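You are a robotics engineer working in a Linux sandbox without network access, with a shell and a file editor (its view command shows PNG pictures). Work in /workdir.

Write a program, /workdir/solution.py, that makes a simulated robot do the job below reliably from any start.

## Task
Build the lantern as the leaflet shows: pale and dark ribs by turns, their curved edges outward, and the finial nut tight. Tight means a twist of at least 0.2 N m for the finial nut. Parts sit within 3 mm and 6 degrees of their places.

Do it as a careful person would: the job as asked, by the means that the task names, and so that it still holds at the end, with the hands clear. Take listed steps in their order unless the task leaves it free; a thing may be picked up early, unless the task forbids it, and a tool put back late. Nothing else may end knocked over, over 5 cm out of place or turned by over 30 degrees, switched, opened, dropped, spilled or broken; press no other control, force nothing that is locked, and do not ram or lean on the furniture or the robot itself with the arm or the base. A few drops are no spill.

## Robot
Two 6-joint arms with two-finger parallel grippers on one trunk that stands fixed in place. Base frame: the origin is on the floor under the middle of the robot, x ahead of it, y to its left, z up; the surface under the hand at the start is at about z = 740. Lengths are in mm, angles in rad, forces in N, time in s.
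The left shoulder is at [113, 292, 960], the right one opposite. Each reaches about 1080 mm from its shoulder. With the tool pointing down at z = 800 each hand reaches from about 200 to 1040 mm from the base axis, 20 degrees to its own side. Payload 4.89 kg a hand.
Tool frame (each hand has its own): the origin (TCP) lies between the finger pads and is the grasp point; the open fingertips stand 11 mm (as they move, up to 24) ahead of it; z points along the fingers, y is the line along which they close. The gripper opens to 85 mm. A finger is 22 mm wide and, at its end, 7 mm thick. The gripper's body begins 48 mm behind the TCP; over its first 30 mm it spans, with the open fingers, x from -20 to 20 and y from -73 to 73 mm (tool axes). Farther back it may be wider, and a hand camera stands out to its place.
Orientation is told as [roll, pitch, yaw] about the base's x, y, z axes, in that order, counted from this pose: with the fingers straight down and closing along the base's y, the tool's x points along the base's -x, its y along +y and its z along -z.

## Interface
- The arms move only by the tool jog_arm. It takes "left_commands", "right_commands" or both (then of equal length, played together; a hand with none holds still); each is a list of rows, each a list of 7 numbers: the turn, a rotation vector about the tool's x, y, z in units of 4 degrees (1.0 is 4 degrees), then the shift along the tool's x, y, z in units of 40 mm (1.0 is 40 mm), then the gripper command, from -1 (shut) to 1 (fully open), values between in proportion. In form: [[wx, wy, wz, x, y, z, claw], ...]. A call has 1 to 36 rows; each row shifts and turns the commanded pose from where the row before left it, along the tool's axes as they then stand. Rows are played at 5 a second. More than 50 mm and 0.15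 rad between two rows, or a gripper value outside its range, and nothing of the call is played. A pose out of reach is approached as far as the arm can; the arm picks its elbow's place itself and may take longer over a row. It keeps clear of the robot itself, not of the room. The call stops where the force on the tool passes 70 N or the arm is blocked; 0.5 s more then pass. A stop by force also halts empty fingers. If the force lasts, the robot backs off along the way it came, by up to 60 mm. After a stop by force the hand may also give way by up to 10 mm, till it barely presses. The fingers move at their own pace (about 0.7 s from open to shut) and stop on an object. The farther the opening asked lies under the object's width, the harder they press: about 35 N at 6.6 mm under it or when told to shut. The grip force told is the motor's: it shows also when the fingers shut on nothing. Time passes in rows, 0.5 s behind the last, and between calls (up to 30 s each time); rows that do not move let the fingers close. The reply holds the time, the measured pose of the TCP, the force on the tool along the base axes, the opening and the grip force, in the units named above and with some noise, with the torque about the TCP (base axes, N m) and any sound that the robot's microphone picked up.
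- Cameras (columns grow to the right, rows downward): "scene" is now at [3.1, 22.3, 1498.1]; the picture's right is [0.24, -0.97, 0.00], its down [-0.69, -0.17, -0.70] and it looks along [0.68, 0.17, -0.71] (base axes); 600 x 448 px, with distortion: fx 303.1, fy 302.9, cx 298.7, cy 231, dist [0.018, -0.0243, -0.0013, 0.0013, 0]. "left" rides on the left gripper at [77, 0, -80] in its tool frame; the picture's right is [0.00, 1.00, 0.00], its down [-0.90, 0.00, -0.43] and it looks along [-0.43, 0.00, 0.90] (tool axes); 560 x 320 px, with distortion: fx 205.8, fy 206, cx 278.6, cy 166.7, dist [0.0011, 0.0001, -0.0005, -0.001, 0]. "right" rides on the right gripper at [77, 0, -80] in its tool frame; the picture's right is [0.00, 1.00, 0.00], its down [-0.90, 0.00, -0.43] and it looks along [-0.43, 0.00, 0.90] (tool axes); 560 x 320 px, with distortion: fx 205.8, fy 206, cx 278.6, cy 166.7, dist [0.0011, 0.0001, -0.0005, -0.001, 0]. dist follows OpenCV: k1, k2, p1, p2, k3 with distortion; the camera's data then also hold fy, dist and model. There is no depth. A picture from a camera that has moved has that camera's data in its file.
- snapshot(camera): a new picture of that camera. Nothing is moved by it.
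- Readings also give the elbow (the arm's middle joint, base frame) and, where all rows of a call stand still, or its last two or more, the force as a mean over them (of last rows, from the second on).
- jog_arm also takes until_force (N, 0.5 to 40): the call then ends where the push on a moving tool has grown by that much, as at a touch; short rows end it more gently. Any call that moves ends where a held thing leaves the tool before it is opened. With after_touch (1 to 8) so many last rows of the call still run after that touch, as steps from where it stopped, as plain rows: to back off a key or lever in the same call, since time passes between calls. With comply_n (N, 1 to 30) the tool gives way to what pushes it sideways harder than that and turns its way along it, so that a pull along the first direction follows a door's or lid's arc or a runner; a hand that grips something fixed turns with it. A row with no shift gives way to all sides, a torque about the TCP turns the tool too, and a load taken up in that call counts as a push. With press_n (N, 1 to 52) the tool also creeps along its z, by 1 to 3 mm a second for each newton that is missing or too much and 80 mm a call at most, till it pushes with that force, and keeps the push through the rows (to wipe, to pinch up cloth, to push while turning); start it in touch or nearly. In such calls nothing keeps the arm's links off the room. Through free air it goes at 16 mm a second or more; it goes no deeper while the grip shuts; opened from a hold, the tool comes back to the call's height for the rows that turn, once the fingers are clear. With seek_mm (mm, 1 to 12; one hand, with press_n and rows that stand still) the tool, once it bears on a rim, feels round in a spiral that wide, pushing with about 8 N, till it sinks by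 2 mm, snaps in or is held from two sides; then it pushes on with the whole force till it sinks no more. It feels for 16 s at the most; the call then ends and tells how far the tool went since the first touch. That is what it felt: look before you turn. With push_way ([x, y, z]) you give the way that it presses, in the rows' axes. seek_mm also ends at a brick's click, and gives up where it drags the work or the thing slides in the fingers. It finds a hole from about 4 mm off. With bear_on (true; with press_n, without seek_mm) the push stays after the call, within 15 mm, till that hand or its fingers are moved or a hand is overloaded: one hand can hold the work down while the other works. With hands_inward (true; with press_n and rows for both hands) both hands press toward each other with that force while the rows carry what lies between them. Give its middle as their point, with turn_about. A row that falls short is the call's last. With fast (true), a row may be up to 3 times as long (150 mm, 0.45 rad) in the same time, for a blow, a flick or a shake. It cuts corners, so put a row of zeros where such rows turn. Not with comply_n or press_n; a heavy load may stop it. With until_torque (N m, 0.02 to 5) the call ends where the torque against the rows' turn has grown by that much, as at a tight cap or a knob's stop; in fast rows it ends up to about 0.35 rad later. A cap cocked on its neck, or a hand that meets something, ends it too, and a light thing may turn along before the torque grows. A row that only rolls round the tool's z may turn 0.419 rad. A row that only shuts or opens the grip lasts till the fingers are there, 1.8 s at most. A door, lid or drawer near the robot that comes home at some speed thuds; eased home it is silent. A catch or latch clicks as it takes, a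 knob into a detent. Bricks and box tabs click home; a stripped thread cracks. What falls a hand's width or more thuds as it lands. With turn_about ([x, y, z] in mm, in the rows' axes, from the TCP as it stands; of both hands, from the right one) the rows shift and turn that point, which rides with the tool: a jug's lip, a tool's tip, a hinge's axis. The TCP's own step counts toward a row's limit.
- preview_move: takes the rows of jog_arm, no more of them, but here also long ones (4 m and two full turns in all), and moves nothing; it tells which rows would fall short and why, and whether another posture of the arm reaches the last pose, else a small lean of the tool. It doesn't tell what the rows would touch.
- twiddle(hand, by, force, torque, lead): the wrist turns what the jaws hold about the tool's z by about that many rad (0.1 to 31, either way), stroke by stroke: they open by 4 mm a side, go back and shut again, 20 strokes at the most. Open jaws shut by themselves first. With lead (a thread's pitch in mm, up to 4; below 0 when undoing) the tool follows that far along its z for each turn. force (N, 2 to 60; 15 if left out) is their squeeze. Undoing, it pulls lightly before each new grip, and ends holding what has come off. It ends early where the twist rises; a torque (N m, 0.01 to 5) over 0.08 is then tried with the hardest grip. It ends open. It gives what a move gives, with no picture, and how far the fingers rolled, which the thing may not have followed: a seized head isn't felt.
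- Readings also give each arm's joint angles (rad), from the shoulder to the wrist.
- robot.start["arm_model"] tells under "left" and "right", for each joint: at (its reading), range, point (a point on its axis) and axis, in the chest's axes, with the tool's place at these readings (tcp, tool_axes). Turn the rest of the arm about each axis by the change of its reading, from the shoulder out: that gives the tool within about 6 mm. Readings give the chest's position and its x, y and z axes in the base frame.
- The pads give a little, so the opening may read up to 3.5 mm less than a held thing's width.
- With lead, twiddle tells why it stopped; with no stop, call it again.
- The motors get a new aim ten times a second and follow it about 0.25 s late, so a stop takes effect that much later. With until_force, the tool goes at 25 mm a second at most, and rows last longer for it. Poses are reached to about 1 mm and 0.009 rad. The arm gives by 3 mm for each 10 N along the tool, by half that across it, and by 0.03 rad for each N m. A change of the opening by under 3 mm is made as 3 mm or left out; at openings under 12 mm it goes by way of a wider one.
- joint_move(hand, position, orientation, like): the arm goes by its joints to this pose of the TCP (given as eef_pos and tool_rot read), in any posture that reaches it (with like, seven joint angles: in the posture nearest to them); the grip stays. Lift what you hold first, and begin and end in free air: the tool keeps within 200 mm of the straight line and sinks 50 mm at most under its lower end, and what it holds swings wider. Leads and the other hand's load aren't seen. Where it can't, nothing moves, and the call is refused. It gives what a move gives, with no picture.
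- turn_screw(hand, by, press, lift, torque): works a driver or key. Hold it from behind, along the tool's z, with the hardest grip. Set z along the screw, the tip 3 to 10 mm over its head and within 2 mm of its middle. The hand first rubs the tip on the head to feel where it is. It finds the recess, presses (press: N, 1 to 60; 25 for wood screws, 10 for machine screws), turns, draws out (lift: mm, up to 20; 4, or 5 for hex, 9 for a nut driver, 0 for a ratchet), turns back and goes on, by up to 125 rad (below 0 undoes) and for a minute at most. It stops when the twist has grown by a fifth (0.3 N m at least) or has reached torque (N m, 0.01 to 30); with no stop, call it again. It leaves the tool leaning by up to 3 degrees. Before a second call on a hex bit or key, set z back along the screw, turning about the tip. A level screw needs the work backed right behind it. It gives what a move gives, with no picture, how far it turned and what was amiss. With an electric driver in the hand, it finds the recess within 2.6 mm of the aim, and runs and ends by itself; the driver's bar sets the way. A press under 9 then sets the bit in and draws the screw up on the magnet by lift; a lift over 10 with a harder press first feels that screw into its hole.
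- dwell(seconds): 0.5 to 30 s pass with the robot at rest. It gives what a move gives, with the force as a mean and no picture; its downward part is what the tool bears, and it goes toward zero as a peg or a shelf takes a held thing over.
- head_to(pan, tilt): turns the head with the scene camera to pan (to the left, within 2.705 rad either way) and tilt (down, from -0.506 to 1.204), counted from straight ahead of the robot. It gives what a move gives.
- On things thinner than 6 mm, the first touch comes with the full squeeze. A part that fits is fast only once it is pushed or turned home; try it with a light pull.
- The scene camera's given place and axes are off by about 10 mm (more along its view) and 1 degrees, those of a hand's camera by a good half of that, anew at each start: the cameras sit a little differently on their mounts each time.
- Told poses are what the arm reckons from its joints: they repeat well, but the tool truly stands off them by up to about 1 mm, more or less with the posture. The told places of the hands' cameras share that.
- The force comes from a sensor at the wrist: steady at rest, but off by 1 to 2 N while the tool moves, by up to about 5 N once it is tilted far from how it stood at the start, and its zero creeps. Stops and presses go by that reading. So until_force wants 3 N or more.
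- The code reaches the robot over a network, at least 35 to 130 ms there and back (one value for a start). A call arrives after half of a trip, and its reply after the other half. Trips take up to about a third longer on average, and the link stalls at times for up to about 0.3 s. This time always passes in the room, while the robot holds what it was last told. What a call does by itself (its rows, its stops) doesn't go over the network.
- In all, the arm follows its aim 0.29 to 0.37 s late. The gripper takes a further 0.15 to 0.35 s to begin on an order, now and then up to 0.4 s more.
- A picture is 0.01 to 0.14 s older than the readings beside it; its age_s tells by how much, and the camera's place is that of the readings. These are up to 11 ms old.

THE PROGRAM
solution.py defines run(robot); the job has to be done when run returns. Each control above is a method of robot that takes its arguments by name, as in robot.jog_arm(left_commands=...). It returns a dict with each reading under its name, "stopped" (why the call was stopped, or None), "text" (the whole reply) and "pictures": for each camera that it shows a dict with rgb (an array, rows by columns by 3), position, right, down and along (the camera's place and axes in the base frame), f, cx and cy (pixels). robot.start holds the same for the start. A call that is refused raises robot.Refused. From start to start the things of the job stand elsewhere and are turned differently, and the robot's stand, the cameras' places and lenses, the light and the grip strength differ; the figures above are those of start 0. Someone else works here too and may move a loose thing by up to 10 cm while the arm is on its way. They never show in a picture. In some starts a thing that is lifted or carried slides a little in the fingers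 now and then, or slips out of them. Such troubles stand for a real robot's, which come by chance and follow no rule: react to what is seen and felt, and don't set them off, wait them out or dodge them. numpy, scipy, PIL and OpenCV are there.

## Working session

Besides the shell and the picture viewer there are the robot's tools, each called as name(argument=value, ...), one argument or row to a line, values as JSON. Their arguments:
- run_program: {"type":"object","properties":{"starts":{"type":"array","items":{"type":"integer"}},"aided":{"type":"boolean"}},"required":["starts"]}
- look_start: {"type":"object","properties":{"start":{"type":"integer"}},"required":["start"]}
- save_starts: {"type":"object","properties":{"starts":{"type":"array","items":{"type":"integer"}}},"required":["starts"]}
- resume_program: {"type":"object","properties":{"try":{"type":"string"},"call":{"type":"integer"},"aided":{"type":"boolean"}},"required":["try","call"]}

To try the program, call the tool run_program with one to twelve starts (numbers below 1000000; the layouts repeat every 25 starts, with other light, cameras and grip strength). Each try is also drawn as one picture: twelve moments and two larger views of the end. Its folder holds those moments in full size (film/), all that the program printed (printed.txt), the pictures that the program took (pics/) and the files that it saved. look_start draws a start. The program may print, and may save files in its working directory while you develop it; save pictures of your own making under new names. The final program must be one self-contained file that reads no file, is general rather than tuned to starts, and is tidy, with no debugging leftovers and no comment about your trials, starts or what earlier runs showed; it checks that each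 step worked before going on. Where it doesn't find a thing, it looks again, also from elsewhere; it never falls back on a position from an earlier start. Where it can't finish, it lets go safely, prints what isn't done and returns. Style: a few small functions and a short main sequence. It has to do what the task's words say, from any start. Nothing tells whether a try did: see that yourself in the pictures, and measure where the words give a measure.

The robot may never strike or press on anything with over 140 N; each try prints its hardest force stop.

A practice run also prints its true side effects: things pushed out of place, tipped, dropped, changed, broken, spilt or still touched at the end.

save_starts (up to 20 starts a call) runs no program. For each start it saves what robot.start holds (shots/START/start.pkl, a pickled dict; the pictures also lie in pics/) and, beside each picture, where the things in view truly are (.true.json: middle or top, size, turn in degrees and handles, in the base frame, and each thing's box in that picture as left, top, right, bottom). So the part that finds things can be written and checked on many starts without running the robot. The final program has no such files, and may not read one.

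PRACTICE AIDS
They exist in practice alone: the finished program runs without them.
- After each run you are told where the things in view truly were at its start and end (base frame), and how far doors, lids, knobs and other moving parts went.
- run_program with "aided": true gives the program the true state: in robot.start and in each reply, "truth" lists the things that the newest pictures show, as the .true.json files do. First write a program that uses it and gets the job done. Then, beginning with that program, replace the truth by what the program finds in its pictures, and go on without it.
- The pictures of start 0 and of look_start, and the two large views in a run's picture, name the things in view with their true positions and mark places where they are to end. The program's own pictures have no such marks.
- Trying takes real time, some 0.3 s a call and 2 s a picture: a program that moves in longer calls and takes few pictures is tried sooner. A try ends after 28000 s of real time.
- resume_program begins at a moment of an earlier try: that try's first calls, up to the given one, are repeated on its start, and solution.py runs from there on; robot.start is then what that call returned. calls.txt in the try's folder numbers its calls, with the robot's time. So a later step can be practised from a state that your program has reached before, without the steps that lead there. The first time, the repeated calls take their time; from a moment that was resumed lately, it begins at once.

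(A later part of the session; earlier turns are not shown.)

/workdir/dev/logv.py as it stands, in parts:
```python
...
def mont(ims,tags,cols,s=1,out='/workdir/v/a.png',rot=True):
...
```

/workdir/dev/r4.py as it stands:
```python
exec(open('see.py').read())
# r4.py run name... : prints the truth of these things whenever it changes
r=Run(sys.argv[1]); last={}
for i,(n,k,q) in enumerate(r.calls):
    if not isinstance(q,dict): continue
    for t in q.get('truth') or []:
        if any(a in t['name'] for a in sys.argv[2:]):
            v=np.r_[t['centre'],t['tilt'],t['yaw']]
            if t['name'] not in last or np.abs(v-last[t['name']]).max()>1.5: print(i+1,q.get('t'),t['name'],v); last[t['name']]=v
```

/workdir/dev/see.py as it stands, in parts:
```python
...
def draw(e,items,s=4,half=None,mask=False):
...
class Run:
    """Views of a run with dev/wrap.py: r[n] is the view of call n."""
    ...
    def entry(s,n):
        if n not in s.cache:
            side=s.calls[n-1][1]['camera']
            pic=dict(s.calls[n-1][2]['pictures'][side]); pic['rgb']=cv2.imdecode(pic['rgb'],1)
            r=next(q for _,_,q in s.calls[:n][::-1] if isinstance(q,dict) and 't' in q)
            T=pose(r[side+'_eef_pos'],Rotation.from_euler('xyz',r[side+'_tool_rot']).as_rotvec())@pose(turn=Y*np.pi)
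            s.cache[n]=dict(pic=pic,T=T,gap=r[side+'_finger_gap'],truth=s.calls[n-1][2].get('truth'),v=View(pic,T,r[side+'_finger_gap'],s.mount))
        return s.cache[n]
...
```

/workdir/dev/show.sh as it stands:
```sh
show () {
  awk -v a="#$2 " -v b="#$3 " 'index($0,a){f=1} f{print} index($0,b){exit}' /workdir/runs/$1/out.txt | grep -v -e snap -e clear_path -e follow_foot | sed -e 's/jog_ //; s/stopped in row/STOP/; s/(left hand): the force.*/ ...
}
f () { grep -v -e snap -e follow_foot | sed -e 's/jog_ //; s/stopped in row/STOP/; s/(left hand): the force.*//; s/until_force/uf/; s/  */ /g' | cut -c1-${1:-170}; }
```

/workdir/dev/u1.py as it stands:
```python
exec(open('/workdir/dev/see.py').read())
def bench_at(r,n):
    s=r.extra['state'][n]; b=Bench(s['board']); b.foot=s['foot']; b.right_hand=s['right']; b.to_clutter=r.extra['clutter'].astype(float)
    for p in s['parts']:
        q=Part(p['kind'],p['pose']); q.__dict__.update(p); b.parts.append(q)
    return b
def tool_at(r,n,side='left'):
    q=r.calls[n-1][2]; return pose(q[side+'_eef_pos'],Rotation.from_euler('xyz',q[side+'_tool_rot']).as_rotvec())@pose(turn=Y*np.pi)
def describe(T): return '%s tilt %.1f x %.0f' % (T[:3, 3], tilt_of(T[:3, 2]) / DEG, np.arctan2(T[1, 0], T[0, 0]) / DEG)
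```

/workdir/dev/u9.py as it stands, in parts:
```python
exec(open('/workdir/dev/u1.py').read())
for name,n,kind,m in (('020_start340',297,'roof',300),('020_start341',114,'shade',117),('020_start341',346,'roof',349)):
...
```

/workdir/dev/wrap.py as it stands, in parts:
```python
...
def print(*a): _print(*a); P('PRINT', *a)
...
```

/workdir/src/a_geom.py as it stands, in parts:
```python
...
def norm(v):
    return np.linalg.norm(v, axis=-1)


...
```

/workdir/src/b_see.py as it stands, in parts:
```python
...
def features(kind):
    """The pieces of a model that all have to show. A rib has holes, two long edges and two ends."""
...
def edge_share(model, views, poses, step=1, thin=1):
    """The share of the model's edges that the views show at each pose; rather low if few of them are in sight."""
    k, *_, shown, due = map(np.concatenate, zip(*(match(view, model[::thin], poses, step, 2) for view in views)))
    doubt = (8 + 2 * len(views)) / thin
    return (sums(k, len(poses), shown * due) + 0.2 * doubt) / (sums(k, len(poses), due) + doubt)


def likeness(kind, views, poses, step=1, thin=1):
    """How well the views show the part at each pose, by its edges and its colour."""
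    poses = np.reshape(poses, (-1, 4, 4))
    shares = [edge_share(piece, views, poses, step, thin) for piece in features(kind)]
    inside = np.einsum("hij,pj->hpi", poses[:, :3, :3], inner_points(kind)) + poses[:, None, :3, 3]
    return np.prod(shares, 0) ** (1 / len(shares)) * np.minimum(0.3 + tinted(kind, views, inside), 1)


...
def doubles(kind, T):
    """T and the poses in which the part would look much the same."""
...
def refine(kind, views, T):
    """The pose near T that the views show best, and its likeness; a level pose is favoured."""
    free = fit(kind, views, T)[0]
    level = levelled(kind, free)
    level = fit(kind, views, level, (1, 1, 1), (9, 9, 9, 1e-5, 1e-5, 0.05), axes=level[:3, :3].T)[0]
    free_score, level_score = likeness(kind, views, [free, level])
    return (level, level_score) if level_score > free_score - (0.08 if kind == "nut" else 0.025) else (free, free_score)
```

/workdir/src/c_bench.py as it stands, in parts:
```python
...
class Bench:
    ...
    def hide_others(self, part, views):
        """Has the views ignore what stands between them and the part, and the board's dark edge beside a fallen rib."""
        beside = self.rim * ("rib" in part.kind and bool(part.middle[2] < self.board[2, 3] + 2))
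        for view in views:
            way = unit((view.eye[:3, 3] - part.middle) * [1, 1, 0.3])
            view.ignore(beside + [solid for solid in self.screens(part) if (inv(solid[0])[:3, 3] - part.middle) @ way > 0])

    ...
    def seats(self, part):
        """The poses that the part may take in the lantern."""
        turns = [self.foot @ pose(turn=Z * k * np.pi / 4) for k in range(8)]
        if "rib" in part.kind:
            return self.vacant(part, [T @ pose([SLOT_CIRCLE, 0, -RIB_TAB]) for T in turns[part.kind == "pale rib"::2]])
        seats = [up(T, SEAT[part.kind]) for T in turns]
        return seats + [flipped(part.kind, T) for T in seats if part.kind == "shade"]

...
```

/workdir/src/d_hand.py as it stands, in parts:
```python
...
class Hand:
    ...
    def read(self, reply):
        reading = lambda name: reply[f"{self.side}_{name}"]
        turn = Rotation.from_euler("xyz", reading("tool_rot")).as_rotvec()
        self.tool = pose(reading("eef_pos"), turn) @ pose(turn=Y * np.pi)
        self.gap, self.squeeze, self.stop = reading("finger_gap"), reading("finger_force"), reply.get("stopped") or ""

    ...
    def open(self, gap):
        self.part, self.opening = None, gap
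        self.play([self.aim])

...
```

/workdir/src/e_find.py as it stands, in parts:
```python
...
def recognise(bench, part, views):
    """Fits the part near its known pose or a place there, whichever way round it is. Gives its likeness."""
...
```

run_program(
  starts=[342,343,345,349,350,351,352,353,354,355],
  aided=true,
)

```text
start 342: the program ran to its end; ended at 1895 s after 749 calls; force stops 0; side effects: lan finial on the floor; lan crown was dropped, not set down; lan finial was dropped, not set down; picture: runs/021_start342/film.png
truly, at the start (base frame, mm): battery puck middle [793.0, 477.0, 758.0], turned 95.0 degrees; lamp ring middle [716.0, 430.0, 755.0], turned 129.0 degrees; tube shade middle [904.0, 322.0, 799.0], turned -123.0 degrees; pale rib middle [879.0, 505.0, 813.0], turned 45.0 degrees; dark rib middle [549.0, 104.0, 813.0], turned -135.0 degrees; pale rib middle [584.0, 68.0, 813.0], turned -135.0 degrees; dark rib middle [915.0, 469.0, 813.0], turned 45.0 degrees; pale rib middle [985.0, 398.0, 813.0], turned 45.0 degrees; dark rib middle [514.0, 139.0, 813.0], turned -135.0 degrees; pale rib middle [620.0, 33.0, 813.0], turned -135.0 degrees; dark rib middle [950.0, 434.0, 813.0], turned 45.0 degrees; slotted crown middle [709.0, 133.0, 760.0], turned -135.0 degrees; lantern roof middle [923.0, 206.0, 757.0], turned 124.0 degrees; finial nut middle [592.0, 231.0, 762.0], turned 100.0 degrees; address label middle [525.0, -108.0, 815.0], turned -135.0 degrees; label feeder middle [559.0, -142.0, 777.0], turned -135.0 degrees
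truly, at the end (base frame, mm): tube shade middle [727.0, 291.0, 825.0], turned -123.0 degrees; dark rib middle [692.0, 252.0, 823.0], turned -133.0 degrees; pale rib middle [730.0, 237.0, 823.0], turned -89.0 degrees; dark rib middle [767.0, 254.0, 823.0], turned -42.0 degrees; dark rib middle [689.0, 327.0, 823.0], turned 137.0 degrees; pale rib middle [675.0, 289.0, 823.0], turned -178.0 degrees; slotted crown middle [728.0, 291.0, 886.0], turned -133.0 degrees; lantern roof middle [728.0, 291.0, 907.0], turned -179.0 degrees; dice pack middle [1103.0, 481.0, 749.0], turned -131.0 degrees; badge tin middle [1160.0, 424.0, 748.0], turned -145.0 degrees; address label middle [525.0, -108.0, 815.0], turned -135.0 degrees; label feeder middle [559.0, -142.0, 777.0], turned -135.0 degrees
The shade: it isn't where it was seen.
The crown: it slipped out of the fingers.
The nut: it slipped out of the fingers.
The nut: it slipped out of the fingers.
The nut: it slipped out of the fingers.
The nut: it doesn't go down to its place.
The nut: it doesn't go down to its place.
The nut: it doesn't go down to its place.
The nut: it doesn't go down to its place.
The nut: it doesn't go down to its place.
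The nut: it doesn't draw tight.
The nut: there is no way to grip it.
The nut: there is no way to grip it.
The nut: there is no way to grip it.
Stopped: the nut doesn't get to its place. Not mounted: nut.
t 1894.9 calls 747

start 343: the program ran to its end; ended at 1820 s after 755 calls; force stops 0; side effects: none; picture: runs/021_start343/film.png
truly, at the start (base frame, mm): battery puck middle [812.0, 367.0, 758.0], turned 144.0 degrees; lamp ring middle [520.0, -2.0, 752.0], turned -175.0 degrees; tube shade middle [1090.0, 372.0, 795.0], turned -1.0 degrees; pale rib middle [879.0, 505.0, 813.0], turned 45.0 degrees; dark rib middle [549.0, 104.0, 813.0], turned -135.0 degrees; pale rib middle [584.0, 68.0, 813.0], turned -135.0 degrees; dark rib middle [915.0, 469.0, 813.0], turned 45.0 degrees; pale rib middle [985.0, 398.0, 813.0], turned 45.0 degrees; dark rib middle [514.0, 139.0, 813.0], turned -135.0 degrees; pale rib middle [620.0, 33.0, 813.0], turned -135.0 degrees; dark rib middle [950.0, 434.0, 813.0], turned 45.0 degrees; slotted crown middle [762.0, 59.0, 758.0], turned 111.0 degrees; lantern roof middle [882.0, 156.0, 756.0], turned -94.0 degrees; finial nut middle [595.0, 235.0, 762.0], turned 132.0 degrees; address label middle [525.0, -108.0, 815.0], turned -135.0 degrees; label feeder middle [559.0, -142.0, 777.0], turned -135.0 degrees
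truly, at the end (base frame, mm): tube shade middle [728.0, 289.0, 825.0], turned 6.0 degrees; pale rib middle [727.0, 344.0, 823.0], turned 91.0 degrees; dark rib middle [691.0, 251.0, 823.0], turned -134.0 degrees; pale rib middle [730.0, 237.0, 823.0], turned -88.0 degrees; dark rib middle [767.0, 253.0, 823.0], turned -43.0 degrees; pale rib middle [782.0, 292.0, 823.0], turned 2.0 degrees; dark rib middle [690.0, 327.0, 823.0], turned 137.0 degrees; pale rib middle [675.0, 289.0, 823.0], turned -178.0 degrees; slotted crown middle [728.0, 290.0, 886.0], turned -178.0 degrees; lantern roof middle [728.0, 290.0, 907.0], turned -45.0 degrees; finial nut middle [540.0, 268.0, 753.0], turned -143.0 degrees; lantern foot middle [728.0, 290.0, 840.0], turned -134.0 degrees; lantern kit board middle [754.0, 266.0, 753.0], turned -135.0 degrees; address label middle [525.0, -108.0, 815.0], turned -135.0 degrees; label feeder middle [559.0, -142.0, 777.0], turned -135.0 degrees
The crown: it slipped out of the fingers.
The crown: it doesn't go down to its place.
The nut: it slipped out of the fingers.
The nut: it slipped out of the fingers.
The nut: it doesn't draw tight.
The nut: it doesn't go down to its place.
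The nut: it slipped out of the fingers.
The nut: the fingers met something on their way to it.
Stopped: the nut doesn't get to its place. Not mounted: nut.
t 1819.9 calls 753

start 345: the program ran to its end; ended at 2316 s after 785 calls; force stops 0; side effects: lan crown is still touched; picture: runs/021_start345/film.png
truly, at the start (base frame, mm): battery puck middle [827.0, 525.0, 758.0], turned -98.0 degrees; lamp ring middle [531.0, 253.0, 753.0], turned 5.0 degrees; tube shade middle [922.0, 332.0, 799.0], turned -52.0 degrees; pale rib middle [879.0, 505.0, 813.0], turned 45.0 degrees; dark rib middle [549.0, 104.0, 813.0], turned -135.0 degrees; pale rib middle [584.0, 68.0, 813.0], turned -135.0 degrees; dark rib middle [915.0, 469.0, 813.0], turned 45.0 degrees; pale rib middle [985.0, 398.0, 813.0], turned 45.0 degrees; dark rib middle [514.0, 139.0, 813.0], turned -135.0 degrees; pale rib middle [620.0, 33.0, 813.0], turned -135.0 degrees; dark rib middle [950.0, 434.0, 813.0], turned 45.0 degrees; slotted crown middle [706.0, -9.0, 758.0], turned 49.0 degrees; lantern roof middle [975.0, 273.0, 758.0], turned 137.0 degrees; finial nut middle [583.0, 165.0, 762.0], turned -135.0 degrees; address label middle [525.0, -108.0, 815.0], turned -135.0 degrees; label feeder middle [559.0, -142.0, 777.0], turned -135.0 degrees
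truly, at the end (base frame, mm): tube shade middle [728.0, 292.0, 831.0], turned -38.0 degrees; pale rib middle [696.0, 332.0, 823.0], turned 129.0 degrees; dark rib middle [722.0, 238.0, 833.0], turned -97.0 degrees; pale rib middle [761.0, 248.0, 834.0], turned -51.0 degrees; dark rib middle [782.0, 284.0, 833.0], turned -6.0 degrees; dark rib middle [676.0, 296.0, 825.0], turned 174.0 degrees; pale rib middle [686.0, 258.0, 829.0], turned -141.0 degrees; dark rib middle [734.0, 344.0, 825.0], turned 83.0 degrees; slotted crown middle [724.0, 296.0, 899.0], turned -143.0 degrees; lantern roof middle [978.0, 271.0, 758.0], turned 137.0 degrees; finial nut middle [584.0, 164.0, 762.0], turned -135.0 degrees; lantern foot middle [728.0, 292.0, 846.0], turned -97.0 degrees; lantern kit board middle [754.0, 265.0, 753.0], turned -135.0 degrees; lantern leaflet middle [1022.0, 41.0, 873.0], turned -133.0 degrees; address label middle [525.0, -108.0, 815.0], turned -135.0 degrees; label feeder middle [559.0, -142.0, 777.0], turned -135.0 degrees
The crown: it slipped out of the fingers.
The crown: it doesn't go down to its place.
The crown: it doesn't go down to its place.
The crown: it doesn't go down to its place.
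The crown: it doesn't go down to its place.
The crown: it doesn't go down to its place.
The crown: it doesn't go down to its place.
The crown: it doesn't go down to its place.
The crown: it doesn't go down to its place.

    ~~~~~~~~~^^
  File "solution.py", line 1158, in seek
    self.play([self.aim] * 3, press_n=8, seek_mm=4, push_way=(-self.tool[2, :3]).tolist())
    ~~~~~~~~~^^^^^^^^^^^^^^^^^^^^^^^^^^^^^^^^^^^^^^^^^^^^^^^^^^^^^^^^^^^^^^^^^^^^^^^^^^^^^
  File "solution.py", line 1122, in play
    self.call("jog_arm", **{f"{self.side}_commands": rows}, **options)
    ~~~~~~~~~^^^^^^^^^^^^^^^^^^^^^^^^^^^^^^^^^^^^^^^^^^^^^^^^^^^^^^^^^
  File "solution.py", line 1099, in call
    reply = getattr(self.robot, control)(**arguments)
  File "solution.py", line 1613, in call
    if r['t'] > 2300: raise RuntimeError('dev time cap')
                      ^^^^^^^^^^^^^^^^^^^^^^^^^^^^^^^^^^
RuntimeError: dev time cap

t 2315.7 calls 784

start 349: the program ran to its end; ended at 995 s after 432 calls; force stops 0; side effects: none; picture: runs/021_start349/film.png
truly, at the start (base frame, mm): battery puck middle [851.0, 371.0, 758.0], turned 86.0 degrees; lamp ring middle [565.0, 262.0, 756.0], turned -121.0 degrees; tube shade middle [948.0, 335.0, 799.0], turned 124.0 degrees; pale rib middle [879.0, 505.0, 813.0], turned 45.0 degrees; dark rib middle [549.0, 104.0, 813.0], turned -135.0 degrees; pale rib middle [584.0, 68.0, 813.0], turned -135.0 degrees; dark rib middle [915.0, 469.0, 813.0], turned 45.0 degrees; pale rib middle [985.0, 398.0, 813.0], turned 45.0 degrees; dark rib middle [514.0, 139.0, 813.0], turned -135.0 degrees; pale rib middle [620.0, 33.0, 813.0], turned -135.0 degrees; dark rib middle [950.0, 434.0, 813.0], turned 45.0 degrees; slotted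 crown middle [768.0, 78.0, 760.0], turned -52.0 degrees; finial nut middle [575.0, 172.0, 762.0], turned -151.0 degrees; address label middle [525.0, -108.0, 815.0], turned -135.0 degrees; label feeder middle [559.0, -142.0, 777.0], turned -135.0 degrees
truly, at the end (base frame, mm): tube shade middle [727.0, 291.0, 825.0], turned 94.0 degrees; dark rib middle [689.0, 253.0, 823.0], turned -136.0 degrees; pale rib middle [726.0, 236.0, 823.0], turned -92.0 degrees; dark rib middle [764.0, 251.0, 823.0], turned -47.0 degrees; pale rib middle [781.0, 288.0, 823.0], turned -2.0 degrees; pale rib middle [674.0, 291.0, 823.0], turned 179.0 degrees; slotted crown middle [810.0, 104.0, 750.0], turned -12.0 degrees; lantern roof middle [1064.0, 390.0, 761.0], turned 22.0 degrees; finial nut middle [575.0, 172.0, 762.0], turned -151.0 degrees; address label middle [525.0, -108.0, 815.0], turned -135.0 degrees; lantern leaflet middle [1073.0, 74.0, 873.0], turned -135.0 degrees; lantern foot middle [728.0, 290.0, 840.0], turned -137.0 degrees; lantern kit board middle [753.0, 265.0, 753.0], turned -135.0 degrees; label feeder middle [559.0, -142.0, 777.0], turned -135.0 degrees
The crown: it slipped out of the fingers.
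Stopped: the crown doesn't get to its place. Not mounted: crown, roof, nut.
t 995.2 calls 431

start 350: the program ran to its end; ended at 2306 s after 825 calls; force stops 0; side effects: lan finial is still touched; picture: runs/021_start350/film.png
truly, at the start (base frame, mm): battery puck middle [802.0, 482.0, 758.0], turned 50.0 degrees; lamp ring middle [581.0, 283.0, 756.0], turned -13.0 degrees; tube shade middle [960.0, 216.0, 789.0], turned 27.0 degrees; pale rib middle [879.0, 505.0, 813.0], turned 45.0 degrees; dark rib middle [549.0, 104.0, 813.0], turned -135.0 degrees; pale rib middle [584.0, 68.0, 813.0], turned -135.0 degrees; dark rib middle [915.0, 469.0, 813.0], turned 45.0 degrees; pale rib middle [985.0, 398.0, 813.0], turned 45.0 degrees; dark rib middle [514.0, 139.0, 813.0], turned -135.0 degrees; pale rib middle [620.0, 33.0, 813.0], turned -135.0 degrees; dark rib middle [950.0, 434.0, 813.0], turned 45.0 degrees; slotted crown middle [709.0, 133.0, 760.0], turned -135.0 degrees; lantern roof middle [874.0, 166.0, 758.0], turned 84.0 degrees; finial nut middle [616.0, 227.0, 762.0], turned -40.0 degrees; address label middle [525.0, -108.0, 815.0], turned -135.0 degrees; label feeder middle [559.0, -142.0, 777.0], turned -135.0 degrees
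truly, at the end (base frame, mm): tube shade middle [729.0, 290.0, 825.0], turned 41.0 degrees; pale rib middle [731.0, 344.0, 823.0], turned 89.0 degrees; dark rib middle [691.0, 253.0, 823.0], turned -136.0 degrees; pale rib middle [729.0, 237.0, 823.0], turned -91.0 degrees; dark rib middle [767.0, 252.0, 823.0], turned -47.0 degrees; dark rib middle [693.0, 329.0, 823.0], turned 134.0 degrees; pale rib middle [677.0, 292.0, 823.0], turned 179.0 degrees; dark rib middle [768.0, 328.0, 823.0], turned 44.0 degrees; slotted crown middle [730.0, 291.0, 886.0], turned -136.0 degrees; lantern roof middle [729.0, 290.0, 907.0], turned 104.0 degrees; finial nut middle [550.0, 222.0, 871.0], turned 176.0 degrees; lantern foot middle [730.0, 291.0, 840.0], turned -136.0 degrees; lantern kit board middle [754.0, 265.0, 753.0], turned -135.0 degrees; address label middle [525.0, -108.0, 815.0], turned -135.0 degrees; label feeder middle [559.0, -142.0, 777.0], turned -135.0 degrees
The crown: it slipped out of the fingers.
The roof: it isn't where it was seen.
The roof: it doesn't go down to its place.
The nut: it slipped out of the fingers.
The nut: it doesn't draw tight.
The nut: it doesn't go down to its place.
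The nut: it doesn't go down to its place.
The nut: it doesn't go down to its place.
The nut: it doesn't go down to its place.
The nut: it doesn't go down to its place.
The nut: it doesn't go down to its place.
The nut: it doesn't go down to its place.
The nut: it doesn't go down to its place.
p(hand.aim, -280), 5)
    ~~~~~~~~~^^^^^^^^^^^^^^^^^^^^^^^
  File "solution.py", line 1146, in feel
    return self.play(self.line(self.aim, T, step), until_force=force)
           ~~~~~~~~~^^^^^^^^^^^^^^^^^^^^^^^^^^^^^^^^^^^^^^^^^^^^^^^^^
  File "solution.py", line 1122, in play
    self.call("jog_arm", **{f"{self.side}_commands": rows}, **options)
    ~~~~~~~~~^^^^^^^^^^^^^^^^^^^^^^^^^^^^^^^^^^^^^^^^^^^^^^^^^^^^^^^^^
  File "solution.py", line 1099, in call
    reply = getattr(self.robot, control)(**arguments)
  File "solution.py", line 1613, in call
    if r['t'] > 2300: raise RuntimeError('dev time cap')
                      ^^^^^^^^^^^^^^^^^^^^^^^^^^^^^^^^^^
RuntimeError: dev time cap

t 2305.6 calls 823

start 351: the program ran to its end; ended at 1521 s after 426 calls; force stops 0; side effects: none; picture: runs/021_start351/film.png
truly, at the start (base frame, mm): battery puck middle [850.0, 434.0, 758.0], turned 33.0 degrees; lamp ring middle [631.0, 222.0, 756.0], turned 99.0 degrees; tube shade middle [957.0, 310.0, 799.0], turned 108.0 degrees; pale rib middle [879.0, 505.0, 813.0], turned 45.0 degrees; dark rib middle [549.0, 104.0, 813.0], turned -135.0 degrees; pale rib middle [584.0, 68.0, 813.0], turned -135.0 degrees; dark rib middle [915.0, 469.0, 813.0], turned 45.0 degrees; pale rib middle [985.0, 398.0, 813.0], turned 45.0 degrees; dark rib middle [514.0, 139.0, 813.0], turned -135.0 degrees; pale rib middle [620.0, 33.0, 813.0], turned -135.0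 degrees; dark rib middle [950.0, 434.0, 813.0], turned 45.0 degrees; slotted crown middle [760.0, 76.0, 760.0], turned 116.0 degrees; lantern roof middle [889.0, 221.0, 761.0], turned -95.0 degrees; finial nut middle [483.0, 212.0, 754.0], turned -33.0 degrees; address label middle [525.0, -108.0, 815.0], turned -135.0 degrees; label feeder middle [559.0, -142.0, 777.0], turned -135.0 degrees
truly, at the end (base frame, mm): tube shade middle [726.0, 289.0, 825.0], turned 112.0 degrees; pale rib middle [726.0, 343.0, 823.0], turned 91.0 degrees; dark rib middle [691.0, 251.0, 823.0], turned -133.0 degrees; pale rib middle [729.0, 236.0, 823.0], turned -89.0 degrees; dark rib middle [766.0, 252.0, 823.0], turned -44.0 degrees; dark rib middle [689.0, 326.0, 823.0], turned 136.0 degrees; pale rib middle [674.0, 288.0, 823.0], turned -179.0 degrees; slotted crown middle [728.0, 289.0, 886.0], turned -134.0 degrees; lantern roof middle [727.0, 289.0, 907.0], turned -101.0 degrees; finial nut middle [728.0, 289.0, 930.0], turned 105.0 degrees; lantern foot middle [728.0, 289.0, 840.0], turned -134.0 degrees; lantern kit board middle [753.0, 265.0, 753.0], turned -135.0 degrees; address label middle [525.0, -108.0, 815.0], turned -135.0 degrees; label feeder middle [559.0, -142.0, 777.0], turned -135.0 degrees
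The crown: it slipped out of the fingers.
The nut: the fingers met something on their way to it.
The nut: the fingers met something on their way to it.
The nut: it slipped out of the fingers.
The nut: it isn't where it was seen.
The lantern is built and its nut is tight.
t 1521.4 calls 424

start 352: the program ran to its end; ended at 385 s after 167 calls; force stops 0; side effects: lan lamp on the floor; picture: runs/021_start352/film.png
truly, at the start (base frame, mm): battery puck middle [826.0, 383.0, 758.0], turned 94.0 degrees; lamp ring middle [438.0, 103.0, 756.0], turned -138.0 degrees; tube shade middle [1050.0, 264.0, 769.0], turned 47.0 degrees; pale rib middle [879.0, 505.0, 813.0], turned 45.0 degrees; dark rib middle [549.0, 104.0, 813.0], turned -135.0 degrees; pale rib middle [584.0, 68.0, 813.0], turned -135.0 degrees; dark rib middle [915.0, 469.0, 813.0], turned 45.0 degrees; pale rib middle [985.0, 398.0, 813.0], turned 45.0 degrees; dark rib middle [514.0, 139.0, 813.0], turned -135.0 degrees; pale rib middle [620.0, 33.0, 813.0], turned -135.0 degrees; dark rib middle [950.0, 434.0, 813.0], turned 45.0 degrees; slotted crown middle [823.0, 133.0, 760.0], turned -144.0 degrees; lantern roof middle [917.0, 221.0, 759.0], turned -59.0 degrees; finial nut middle [592.0, 288.0, 762.0], turned 39.0 degrees; address label middle [525.0, -108.0, 815.0], turned -135.0 degrees; label feeder middle [559.0, -142.0, 777.0], turned -135.0 degrees
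truly, at the end (base frame, mm): battery puck middle [728.0, 290.0, 784.0], turned 83.0 degrees; tube shade middle [1050.0, 264.0, 769.0], turned 47.0 degrees; pale rib middle [879.0, 505.0, 813.0], turned 45.0 degrees; dark rib middle [549.0, 104.0, 813.0], turned -135.0 degrees; pale rib middle [584.0, 68.0, 813.0], turned -135.0 degrees; dark rib middle [915.0, 469.0, 813.0], turned 45.0 degrees; pale rib middle [985.0, 398.0, 813.0], turned 45.0 degrees; dark rib middle [514.0, 139.0, 813.0], turned -135.0 degrees; pale rib middle [620.0, 33.0, 813.0], turned -135.0 degrees; dark rib middle [950.0, 434.0, 813.0], turned 45.0 degrees; slotted crown middle [823.0, 133.0, 760.0], turned -144.0 degrees; lantern roof middle [917.0, 221.0, 759.0], turned -59.0 degrees; finial nut middle [592.0, 288.0, 762.0], turned 39.0 degrees; dice pack middle [1103.0, 481.0, 749.0], turned -131.0 degrees; badge tin middle [1160.0, 424.0, 748.0], turned -145.0 degrees; lantern foot middle [728.0, 290.0, 840.0], turned -135.0 degrees
The ring: it slipped out of the fingers.
The ring: there is no way to grip it.
The ring: there is no way to grip it.
The ring: there is no way to grip it.
The ring: there is no way to grip it.
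The ring: there is no way to grip it.
The ring: there is no way to grip it.
The ring: there is no way to grip it.
The ring: there is no way to grip it.
The ring: there is no way to grip it.
The ring: there is no way to grip it.
The ring: there is no way to grip it.
The ring: there is no way to grip it.
The ring: there is no way to grip it.
The ring: there is no way to grip it.
The ring: there is no way to grip it.
Stopped: the ring doesn't get to its place. Not mounted: ring, shade, pale rib, pale rib, pale rib, pale rib, dark rib, dark rib, dark rib, dark rib, crown, roof, nut.
t 384.7 calls 167

start 353: the program ran to its end; ended at 2300 s after 833 calls; force stops 0; side effects: lan rib3 on the floor; picture: runs/021_start353/film.png
truly, at the start (base frame, mm): battery puck middle [894.0, 368.0, 758.0], turned 136.0 degrees; lamp ring middle [620.0, 151.0, 756.0], turned 148.0 degrees; tube shade middle [935.0, 303.0, 799.0], turned -140.0 degrees; pale rib middle [879.0, 505.0, 813.0], turned 45.0 degrees; dark rib middle [549.0, 104.0, 813.0], turned -135.0 degrees; pale rib middle [584.0, 68.0, 813.0], turned -135.0 degrees; dark rib middle [915.0, 469.0, 813.0], turned 45.0 degrees; pale rib middle [985.0, 398.0, 813.0], turned 45.0 degrees; dark rib middle [514.0, 139.0, 813.0], turned -135.0 degrees; pale rib middle [620.0, 33.0, 813.0], turned -135.0 degrees; dark rib middle [950.0, 434.0, 813.0], turned 45.0 degrees; slotted crown middle [752.0, 80.0, 760.0], turned 117.0 degrees; lantern roof middle [919.0, 179.0, 751.0], turned -108.0 degrees; finial nut middle [540.0, 271.0, 752.0], turned 169.0 degrees; address label middle [525.0, -108.0, 815.0], turned -135.0 degrees; label feeder middle [559.0, -142.0, 777.0], turned -135.0 degrees
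truly, at the end (base frame, mm): tube shade middle [787.0, 211.0, 828.0], turned -168.0 degrees; pale rib middle [822.0, 252.0, 825.0], turned 50.0 degrees; dark rib middle [549.0, 104.0, 813.0], turned -135.0 degrees; pale rib middle [754.0, 170.0, 827.0], turned -130.0 degrees; dark rib middle [303.0, 993.0, 5.0], turned 155.0 degrees; pale rib middle [828.0, 178.0, 823.0], turned -40.0 degrees; dark rib middle [514.0, 139.0, 813.0], turned -135.0 degrees; pale rib middle [746.0, 246.0, 828.0], turned 140.0 degrees; dark rib middle [788.0, 252.0, 797.0], turned -17.0 degrees; slotted crown middle [752.0, 80.0, 760.0], turned 117.0 degrees; lantern roof middle [918.0, 191.0, 751.0], turned -107.0 degrees; finial nut middle [540.0, 271.0, 752.0], turned 169.0 degrees; address label middle [525.0, -108.0, 815.0], turned -135.0 degrees; lantern foot middle [788.0, 212.0, 843.0], turned -175.0 degrees; lantern kit board middle [753.0, 265.0, 753.0], turned -135.0 degrees; label feeder middle [559.0, -142.0, 777.0], turned -135.0 degrees
The dark rib: it is not to be seen.
The dark rib: it is not to be seen.
The dark rib: it is not to be seen.
The dark rib: it is not to be seen.
The dark rib: it is not to be seen.
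The dark rib: it is not to be seen.
), 15, 15)
    ~~~~~~~~~^^^^^^^^^^^^^^^^^^^^^^^^^^^^^^^^^^
  File "solution.py", line 1146, in feel
    return self.play(self.line(self.aim, T, step), until_force=force)
           ~~~~~~~~~^^^^^^^^^^^^^^^^^^^^^^^^^^^^^^^^^^^^^^^^^^^^^^^^^
  File "solution.py", line 1122, in play
    self.call("jog_arm", **{f"{self.side}_commands": rows}, **options)
    ~~~~~~~~~^^^^^^^^^^^^^^^^^^^^^^^^^^^^^^^^^^^^^^^^^^^^^^^^^^^^^^^^^
  File "solution.py", line 1099, in call
    reply = getattr(self.robot, control)(**arguments)
  File "solution.py", line 1613, in call
    if r['t'] > 2300: raise RuntimeError('dev time cap')
                      ^^^^^^^^^^^^^^^^^^^^^^^^^^^^^^^^^^
RuntimeError: dev time cap

t 2300.3 calls 833

start 354: the program ran to its end; ended at 1258 s after 598 calls; force stops 0; side effects: lan finial on the floor; picture: runs/021_start354/film.png
truly, at the start (base frame, mm): battery puck middle [863.0, 423.0, 758.0], turned 130.0 degrees; lamp ring middle [612.0, 338.0, 752.0], turned 178.0 degrees; tube shade middle [931.0, 349.0, 799.0], turned -21.0 degrees; pale rib middle [879.0, 505.0, 813.0], turned 45.0 degrees; dark rib middle [549.0, 104.0, 813.0], turned -135.0 degrees; pale rib middle [584.0, 68.0, 813.0], turned -135.0 degrees; dark rib middle [915.0, 469.0, 813.0], turned 45.0 degrees; pale rib middle [985.0, 398.0, 813.0], turned 45.0 degrees; dark rib middle [514.0, 139.0, 813.0], turned -135.0 degrees; pale rib middle [620.0, 33.0, 813.0], turned -135.0 degrees; dark rib middle [950.0, 434.0, 813.0], turned 45.0 degrees; slotted crown middle [771.0, 42.0, 757.0], turned -56.0 degrees; lantern roof middle [893.0, 178.0, 757.0], turned 57.0 degrees; finial nut middle [525.0, 220.0, 762.0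], turned 104.0 degrees; address label middle [525.0, -108.0, 815.0], turned -135.0 degrees; label feeder middle [559.0, -142.0, 777.0], turned -135.0 degrees
truly, at the end (base frame, mm): tube shade middle [729.0, 292.0, 825.0], turned -58.0 degrees; dark rib middle [691.0, 252.0, 823.0], turned -134.0 degrees; pale rib middle [729.0, 237.0, 823.0], turned -89.0 degrees; dark rib middle [766.0, 254.0, 823.0], turned -44.0 degrees; pale rib middle [781.0, 292.0, 823.0], turned 1.0 degrees; dark rib middle [689.0, 328.0, 823.0], turned 136.0 degrees; pale rib middle [674.0, 290.0, 823.0], turned -179.0 degrees; slotted crown middle [728.0, 291.0, 886.0], turned 45.0 degrees; lantern roof middle [728.0, 291.0, 907.0], turned 101.0 degrees; dice pack middle [1103.0, 481.0, 749.0], turned -131.0 degrees; badge tin middle [1160.0, 424.0, 748.0], turned -145.0 degrees; lead plug middle [1202.0, 617.0, 747.0], turned -135.0 degrees; address label middle [525.0, -108.0, 815.0], turned -135.0 degrees; label feeder middle [559.0, -142.0, 777.0], turned -135.0 degrees; motor lead middle [1141.0, 729.0, 743.0]
The shade: it isn't where it was seen.
The crown: it slipped out of the fingers.
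The nut: it slipped out of the fingers.
The nut: it doesn't draw tight.
The nut: the right hand met something on its way to it.
The nut: there is no way to grip it.
The nut: there is no way to grip it.
The nut: there is no way to grip it.
The nut: there is no way to grip it.
The nut: there is no way to grip it.
The nut: there is no way to grip it.
The nut: there is no way to grip it.
The nut: there is no way to grip it.
The nut: there is no way to grip it.
The nut: there is no way to grip it.
The nut: there is no way to grip it.
The nut: there is no way to grip it.
Stopped: the nut doesn't get to its place. Not mounted: nut.
t 1257.6 calls 596

start 355: the program ran to its end; ended at 2301 s after 881 calls; force stops 0; side effects: lan rib5 on the floor; picture: runs/021_start355/film.png
truly, at the start (base frame, mm): battery puck middle [851.0, 414.0, 758.0], turned -25.0 degrees; lamp ring middle [576.0, 309.0, 752.0], turned 19.0 degrees; tube shade middle [853.0, 247.0, 799.0], turned -159.0 degrees; pale rib middle [915.0, 540.0, 813.0], turned 45.0 degrees; dark rib middle [584.0, 139.0, 813.0], turned -135.0 degrees; pale rib middle [620.0, 104.0, 813.0], turned -135.0 degrees; dark rib middle [950.0, 505.0, 813.0], turned 45.0 degrees; pale rib middle [1021.0, 434.0, 813.0], turned 45.0 degrees; dark rib middle [549.0, 174.0, 813.0], turned -135.0 degrees; pale rib middle [655.0, 68.0, 813.0], turned -135.0 degrees; dark rib middle [985.0, 469.0, 813.0], turned 45.0 degrees; slotted crown middle [744.0, 168.0, 760.0], turned -135.0 degrees; lantern roof middle [1068.0, 366.0, 758.0], turned -34.0 degrees; finial nut middle [651.0, 250.0, 762.0], turned 35.0 degrees; address label middle [561.0, -73.0, 815.0], turned -135.0 degrees; label feeder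 middle [595.0, -107.0, 777.0], turned -135.0 degrees
truly, at the end (base frame, mm): battery puck middle [764.0, 325.0, 784.0], turned -27.0 degrees; lamp ring middle [764.0, 325.0, 799.0], turned 67.0 degrees; tube shade middle [763.0, 325.0, 825.0], turned -164.0 degrees; pale rib middle [818.0, 325.0, 823.0], turned 0.0 degrees; dark rib middle [727.0, 286.0, 823.0], turned -135.0 degrees; pale rib middle [764.0, 378.0, 823.0], turned 90.0 degrees; dark rib middle [802.0, 287.0, 823.0], turned -45.0 degrees; pale rib middle [711.0, 324.0, 823.0], turned -180.0 degrees; dark rib middle [100.0, 786.0, 5.0], turned 55.0 degrees; pale rib middle [765.0, 271.0, 823.0], turned -90.0 degrees; dark rib middle [802.0, 362.0, 823.0], turned 45.0 degrees; slotted crown middle [744.0, 168.0, 760.0], turned -135.0 degrees; lantern roof middle [1068.0, 366.0, 758.0], turned -33.0 degrees; finial nut middle [651.0, 250.0, 762.0], turned 35.0 degrees; dice pack middle [1138.0, 516.0, 749.0], turned -131.0 degrees; lantern foot middle [764.0, 324.0, 840.0], turned -135.0 degrees
The pale rib: it slipped out of the fingers.
The pale rib: it isn't where it was seen.
The pale rib: it isn't where it was seen.
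The pale rib: it isn't where it was seen.
The pale rib: it isn't where it was seen.
The pale rib: it isn't where it was seen.
The pale rib: it slipped out of the fingers.
The pale rib: it slipped out of the fingers.
The dark rib: it is not to be seen.
The dark rib: it is not to be seen.
The dark rib: it is not to be seen.
The dark rib: it is not to be seen.
The dark rib: there is no way to grip it.
.gap, hand.part, load))
    ~~~~~~~^^^^^^^^^^^^^^^^^^^^^^^^^^^^^^^^^^^^^^^^^^^^^^^^^^^^^^^^^^^^
  File "solution.py", line 1134, in go
    free = self.play([T for A, B in zip((self.aim,) + path, path) for T in self.line(A, B, step) + [B]])
  File "solution.py", line 1122, in play
    self.call("jog_arm", **{f"{self.side}_commands": rows}, **options)
    ~~~~~~~~~^^^^^^^^^^^^^^^^^^^^^^^^^^^^^^^^^^^^^^^^^^^^^^^^^^^^^^^^^
  File "solution.py", line 1099, in call
    reply = getattr(self.robot, control)(**arguments)
  File "solution.py", line 1613, in call
    if r['t'] > 2300: raise RuntimeError('dev time cap')
                      ^^^^^^^^^^^^^^^^^^^^^^^^^^^^^^^^^^
RuntimeError: dev time cap

t 2300.8 calls 881
```

```bash
cd /workdir
cat >> dev/show.sh <<'E'
f () { grep -v -e snap -e follow_foot | sed -e 's/jog_ //; s/stopped in row/STOP/; s/(left hand): the force.*//; s/until_force/uf/; s/  */ /g' | cut -c1-${1:-170}; }
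E
cd dev; python3 r4.py 021_start353 "dark rib" foot 2>&1 | awk '!s[$3 $4 $5 $6 $7 $8]++' | head -40
```

```text
1 2.9 dark rib [ 549.  104.  813.    0. -135.]
1 2.9 dark rib [915. 469. 813.   0.  45.]
1 2.9 dark rib [ 514.  139.  813.    0. -135.]
1 2.9 dark rib [950. 434. 813.   0.  45.]
1 2.9 lantern foot [ 728.  290.  840.    0. -135.]
173 376.0 dark rib [949. 435. 857.   0.  45.]
174 379.6 dark rib [765. 328. 864.   0.  45.]
175 381.5 dark rib [765. 328. 842.   0.  45.]
177 384.4 dark rib [766. 328. 823.   0.  45.]
188 411.6 dark rib [914. 469. 813.   0.  45.]
189 414.2 dark rib [914. 469. 857.   0.  45.]
190 419.3 dark rib [766. 251. 863.   0. -45.]
191 421.2 dark rib [766. 251. 840.   0. -45.]
192 422.1 dark rib [766. 252. 840.   0. -45.]
193 424.2 dark rib [766. 252. 823.   0. -45.]
204 446.9 dark rib [767. 253. 823.   1. -46.]
205 449.4 dark rib [780. 238. 868.  23. -52.]
205 449.4 dark rib [792. 312. 841.  27.  38.]
205 449.4 lantern foot [ 746.  284.  859.   25. -142.]
206 450.7 dark rib [784. 235. 865.  25. -44.]
206 450.7 dark rib [803. 292. 832.  11.  40.]
206 450.7 lantern foot [ 761.  258.  848.    9. -140.]
207 452.1 dark rib [783. 235. 865.  25. -44.]
207 452.1 dark rib [803. 291. 832.  11.  39.]
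208 453.2 dark rib [783. 236. 860.  25. -45.]
208 453.2 dark rib [802. 292. 833.  12.  39.]
208 453.2 lantern foot [ 759.  259.  849.   10. -141.]
209 454.6 dark rib [786. 235. 861.  24. -45.]
209 454.6 dark rib [803. 291. 832.  10.  39.]
210 455.9 dark rib [786. 235. 863.  24. -45.]
210 455.9 dark rib [804. 291. 831.  10.  39.]
211 472.8 dark rib [787. 235. 910.  24. -45.]
211 472.8 dark rib [808. 287. 830.   6.  39.]
211 472.8 lantern foot [ 766.  254.  847.    4. -141.]
212 474.7 dark rib [919. 135. 749.  85. -94.]
212 474.7 dark rib [819. 276. 827.   8.  39.]
212 474.7 lantern foot [ 778.  243.  846.    6. -141.]
213 477.8 dark rib [918. 133. 743.  90. -92.]
228 508.1 dark rib [919. 136. 743.  90. -91.]
229 510.6 dark rib [919. 136. 788.  90. -91.]
```

```bash
cd /workdir; . dev/show.sh; grep -n "PRINT\|^mount" runs/021_start353/out.txt | head -14 | tr '\n' ';'; echo; sed -n '/^mount dark rib/,$p' runs/021_start353/out.txt | f | head -75
```

```text
50:mount puck;95:mount ring;140:mount shade;185:mount pale rib;216:mount pale rib;248:mount pale rib;277:mount pale rib;306:mount dark rib;335:mount dark rib;723:PRINT The dark rib: it is not to be seen.;903:PRINT The dark rib: it is not to be seen.;1084:PRINT The dark rib: it is not to be seen.;1271:PRINT The dark rib: it is not to be seen.;1452:PRINT The dark rib: it is not to be seen.;
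mount dark rib
 plan_seating (0.1s) lean 0 width 6 open 26 at [947. 432.2 872.5] tilt 180.0 x -135
take dark rib
 clear_path (0.0s) [947. 432. 933.]
 #168 t=368 l 9 [947. 432.4 932.9] F [-0.7 -0.1 0. ] gap 19.9 
 #169 t=369 l 1 [947.1 432.4 932.8] F [-0.1 -0.4 0.5] gap 25.9 
 shift_of (0.0s) dark rib 0.7 edges 0.63 ERR [-0.6 0.7 0.1] true tilt 0 yaw 45.0
 #171 t=372 l 8 {'uf': 8} [946.7 432.5 873. ] F [ 0.3 -0.8 0.7] gap 25.9 
 #172 t=373 l 1 [946.9 432.5 873.1] F [ 0.7 -0.3 0.3] gap 6.0 
 #173 t=376 l 4 {'uf': 20} [946.6 432.5 917.4] F [0.4 0. 0.2] gap 6.0 
put
 clear_path (1.5s) [763. 325. 924.]
 #174 t=380 l 7 [762.8 325.5 924.1] F [ 0.2 -0.3 0.6] gap 6.0 
lower
 #175 t=382 l 6 {'uf': 6} [762.7 325.5 901.5] F [-0.1 0.2 0.1] gap 6.0 
 #176 t=382 l 1 [762.8 325.6 901.6] F [-0.2 0. 0.3] gap 6.0 
 #177 t=384 l 6 {'uf': 6} [763.6 325.6 883. ] F [ 0.4 -0.1 1.9] gap 6.0 STOP 6 
 #178 t=386 l 1 [763.6 325.6 883. ] F [ 0.1 -0.2 0.8] gap 19.9 
 #179 t=389 l 5 {'uf': 15} [763.2 325.2 942.6] F [ 0. -0.3 0.2] gap 19.9 
find dark rib
 clear_path (0.0s) [775. 319. 989.]
 #180 t=393 l 18 [774.2 319.3 989.3] F [ 0.3 0.1 -0.7] gap 19.9 
 clear_path (0.1s) [757. 337. 989.]
 #182 t=401 l 34 [757.1 336.1 989. ] F [ 0.6 -0.5 1. ] gap 19.9 
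 recognise (0.1s) dark rib 0.49 [763.1 325.2 761.5] tilt 0.0 x 45 ERR [-0.4 -0.3 0.5] true tilt 0 yaw 45.0
mount dark rib
 plan_seating (0.1s) lean 0 width 6 open 26 at [911.5 467.4 872.5] tilt 180.0 x -135
take dark rib
 clear_path (0.0s) [911. 467. 933.]
 #184 t=406 l 17 [911. 466.6 932.5] F [ 0.5 -0.6 0.4] gap 19.9 
 #185 t=407 l 1 [911. 466.6 932.4] F [ 0.5 -0.7 0.7] gap 25.9 
 shift_of (0.0s) dark rib 1.0 edges 0.56 ERR [-1. 0.9 0.1] true tilt 0 yaw 45.0
 #187 t=410 l 8 {'uf': 8} [911.3 466.7 872.1] F [ 0.3 -0.4 0.7] gap 25.9 
 #188 t=412 l 1 [911.4 466.7 872.2] F [ 0.6 -0.2 1.1] gap 6.0 
 #189 t=414 l 4 {'uf': 20} [911.3 466.4 916.4] F [ 0.5 -0.5 0.5] gap 6.0 
put
 clear_path (0.2s) [911. 467. 923.] [875. 205. 923.] [763. 255. 923.] [763. 255. 923.]
 #190 t=419 l 21 [763. 254.5 922.7] F [ 0. -0.5 0.3] gap 6.0 
lower
 #191 t=421 l 6 {'uf': 6} [762.9 254.7 899.7] F [ 0.8 -0.4 0. ] gap 6.0 
 #192 t=422 l 1 [762.9 255.6 899.4] F [ 0.2 -0.4 0.1] gap 6.0 
 #193 t=424 l 6 {'uf': 6} [763. 255.4 882.2] F [0.9 0.1 1. ] gap 6.0 STOP 6 
 #194 t=426 l 1 [762.9 255.4 882.1] F [0.5 0.1 0.8] gap 19.9 
 #195 t=429 l 4 {'uf': 15} [763.1 255.2 942.4] F [ 0.4 0.1 -0.4] gap 19.9 
find dark rib
 clear_path (0.0s) [774. 261. 989.]
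 #196 t=433 l 18 [774. 260.7 989.2] F [0.9 0.4 0.2] gap 19.9 
 clear_path (0.0s) [823. 358. 953.]
 #198 t=436 l 10 [821.9 356.6 952.9] F [0.1 0.7 0.2] gap 19.9 
 recognise (0.1s) dark rib 0.37 [765.1 257.2 768.5] tilt 0.0 x -52 ERR [1.3 2.4 7.5] true tilt 0 yaw -45.0
 plan_seating (0.1s) lean 0 width 6 open 26 at [770.7 250.1 890.9] tilt 180.0 x 128
take dark rib
 clear_path (0.0s) [771. 250. 951.]
 #200 t=441 l 18 [770.6 250. 951.1] F [ 0.4 -0.2 0.7] gap 19.9 
 #201 t=442 l 1 [770.6 250.1 951.1] F [0.3 0. 0.9] gap 25.9 
 shift_of (0.0s) dark rib 2.6 edges 0.11 ERR [1.3 2.4 7.5] true tilt 0 yaw -45.0
 #203 t=445 l 8 {'uf': 8} [770.9 250. 891. ] F [ 0.5 -0.8 0.6] gap 25.9 
 #204 t=447 l 1 [770.6 249.6 891. ] F [-1.7 -2.6 0.4] gap 7.6 
 #205 t=449 l 4 {'uf': 20} [770.9 249.8 934.3] F [ 0.7 -0.1 -11.4] gap 6.0 
put
 clear_path (0.0s) [770. 248. 925.]
 #206 t=451 l 3 [771.3 246.2 931.5] F [ 2.7 -3.7 3.2] gap 6.0 
 #207 t=452 l 3 [771.3 246.3 931.4] F [ 2.9 -3.7 2.6] gap 6.0 
 #208 t=453 l 2 {'uf': 15} [771.3 247.8 925.9] F [ 3.9 -4.3 6.1] gap 6.0 
lower
 #209 t=455 l 6 {'uf': 6} [773.6 246.9 926.6] F [ 3.3 -2.4 1.9] gap 6.0 STOP 5 
 #210 t=456 l 12 {'uf': 6} [773.8 246.1 928.6] F [ 2.1 -2.8 -0.4] gap 6.0 STOP 3 
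 #211 t=473 l 3 {'press_n': 8} [775.8 246.7 976.1] F [ 1.6 -1. 1. ] gap 6.0 the left tool went since the first touch: [1.7, 0.3, 47.5]
 #212 t=475 l 1 [775.8 246.5 976. ] F [-0.2 -0.7 0.2] gap 19.9 heard: thud
 #213 t=478 l 5 {'uf': 15} [ 774.7 246.4 1032.5] F [ 0.4 -0.3 -0.3] gap 19.9 
find dark rib
 clear_path (0.0s) [ 666. 194. 1045.]
 #214 t=482 l 16 [ 666. 193.6 1040.9] F [-0.6 -0.8 0.4] gap 19.9 
 #215 t=483 l 3 [ 666. 193.6 1041. ] F [-0.7 -1. 0.3] gap 19.9 
 #216 t=484 l 2 {'uf': 15} [ 666.2 193.8 1045. ] F [-0.8 -0.7 -0.5] gap 19.9 
```

```bash
cd /workdir; cat > dev/v1.py <<'E'
exec(open('/workdir/dev/u1.py').read())
r=Run('021_start353'); b=bench_at(r,199); part=min(b.parts,key=lambda p:norm(p.middle-[763,255,823]))
views=[r[197],r[199]]; print(describe(part.pose)); b.hide_others(part,views)
seat=min(b.seats(part),key=lambda T:norm((T-part.pose)[:3,3])); print(describe(seat))
for T in (part.pose,seat,refine(part.kind,views,part.pose)[0],refine(part.kind,views,seat)[0],*[refine(part.kind,views,D)[0] for D in doubles(part.kind,seat)]):
    print(describe(T),likeness(part.kind,views,T),[edge_share(p,views,T[None]) for p in features(part.kind)])
P0=part.pose; print(recognise(b,part,views),describe(part.pose))
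mont([draw(r.entry(n),[(part.kind,T)],4,220,True) for T in (seat,part.pose) for n in (197,199)],['seat','','found',''],2)
E
python3 dev/v1.py
```

```text
[763.29 254.77 761.24] tilt 0.1 x -45
[763.5  254.57 761.14] tilt 0.0 x -45
[763.29 254.77 761.24] tilt 0.1 x -45 [0.4] [array([0.36]), array([0.27]), array([0.4]), array([0.65])]
[763.5  254.57 761.14] tilt 0.0 x -45 [0.4] [array([0.37]), array([0.28]), array([0.38]), array([0.65])]
[764.85 256.87 768.08] tilt 0.0 x -48 [0.38] [array([0.29]), array([0.28]), array([0.42]), array([0.59])]
[764.79 256.82 767.97] tilt 0.0 x -48 [0.38] [array([0.29]), array([0.28]), array([0.42]), array([0.6])]
[764.79 256.82 767.97] tilt 0.0 x -48 [0.38] [array([0.29]), array([0.28]), array([0.42]), array([0.6])]
[763.37 255.32 892.97] tilt 180.0 x -47 [0.41] [array([0.34]), array([0.3]), array([0.43]), array([0.64])]
[765.13 257.57 893.  ] tilt 174.6 x 125 [0.32] [array([0.35]), array([0.23]), array([0.38]), array([0.34])]
[768.4  247.19 769.95] tilt 5.0 x 131 [0.28] [array([0.35]), array([0.17]), array([0.36]), array([0.3])]
0.36894359959042156 [765.15 257.15 768.51] tilt 0.0 x -52
```

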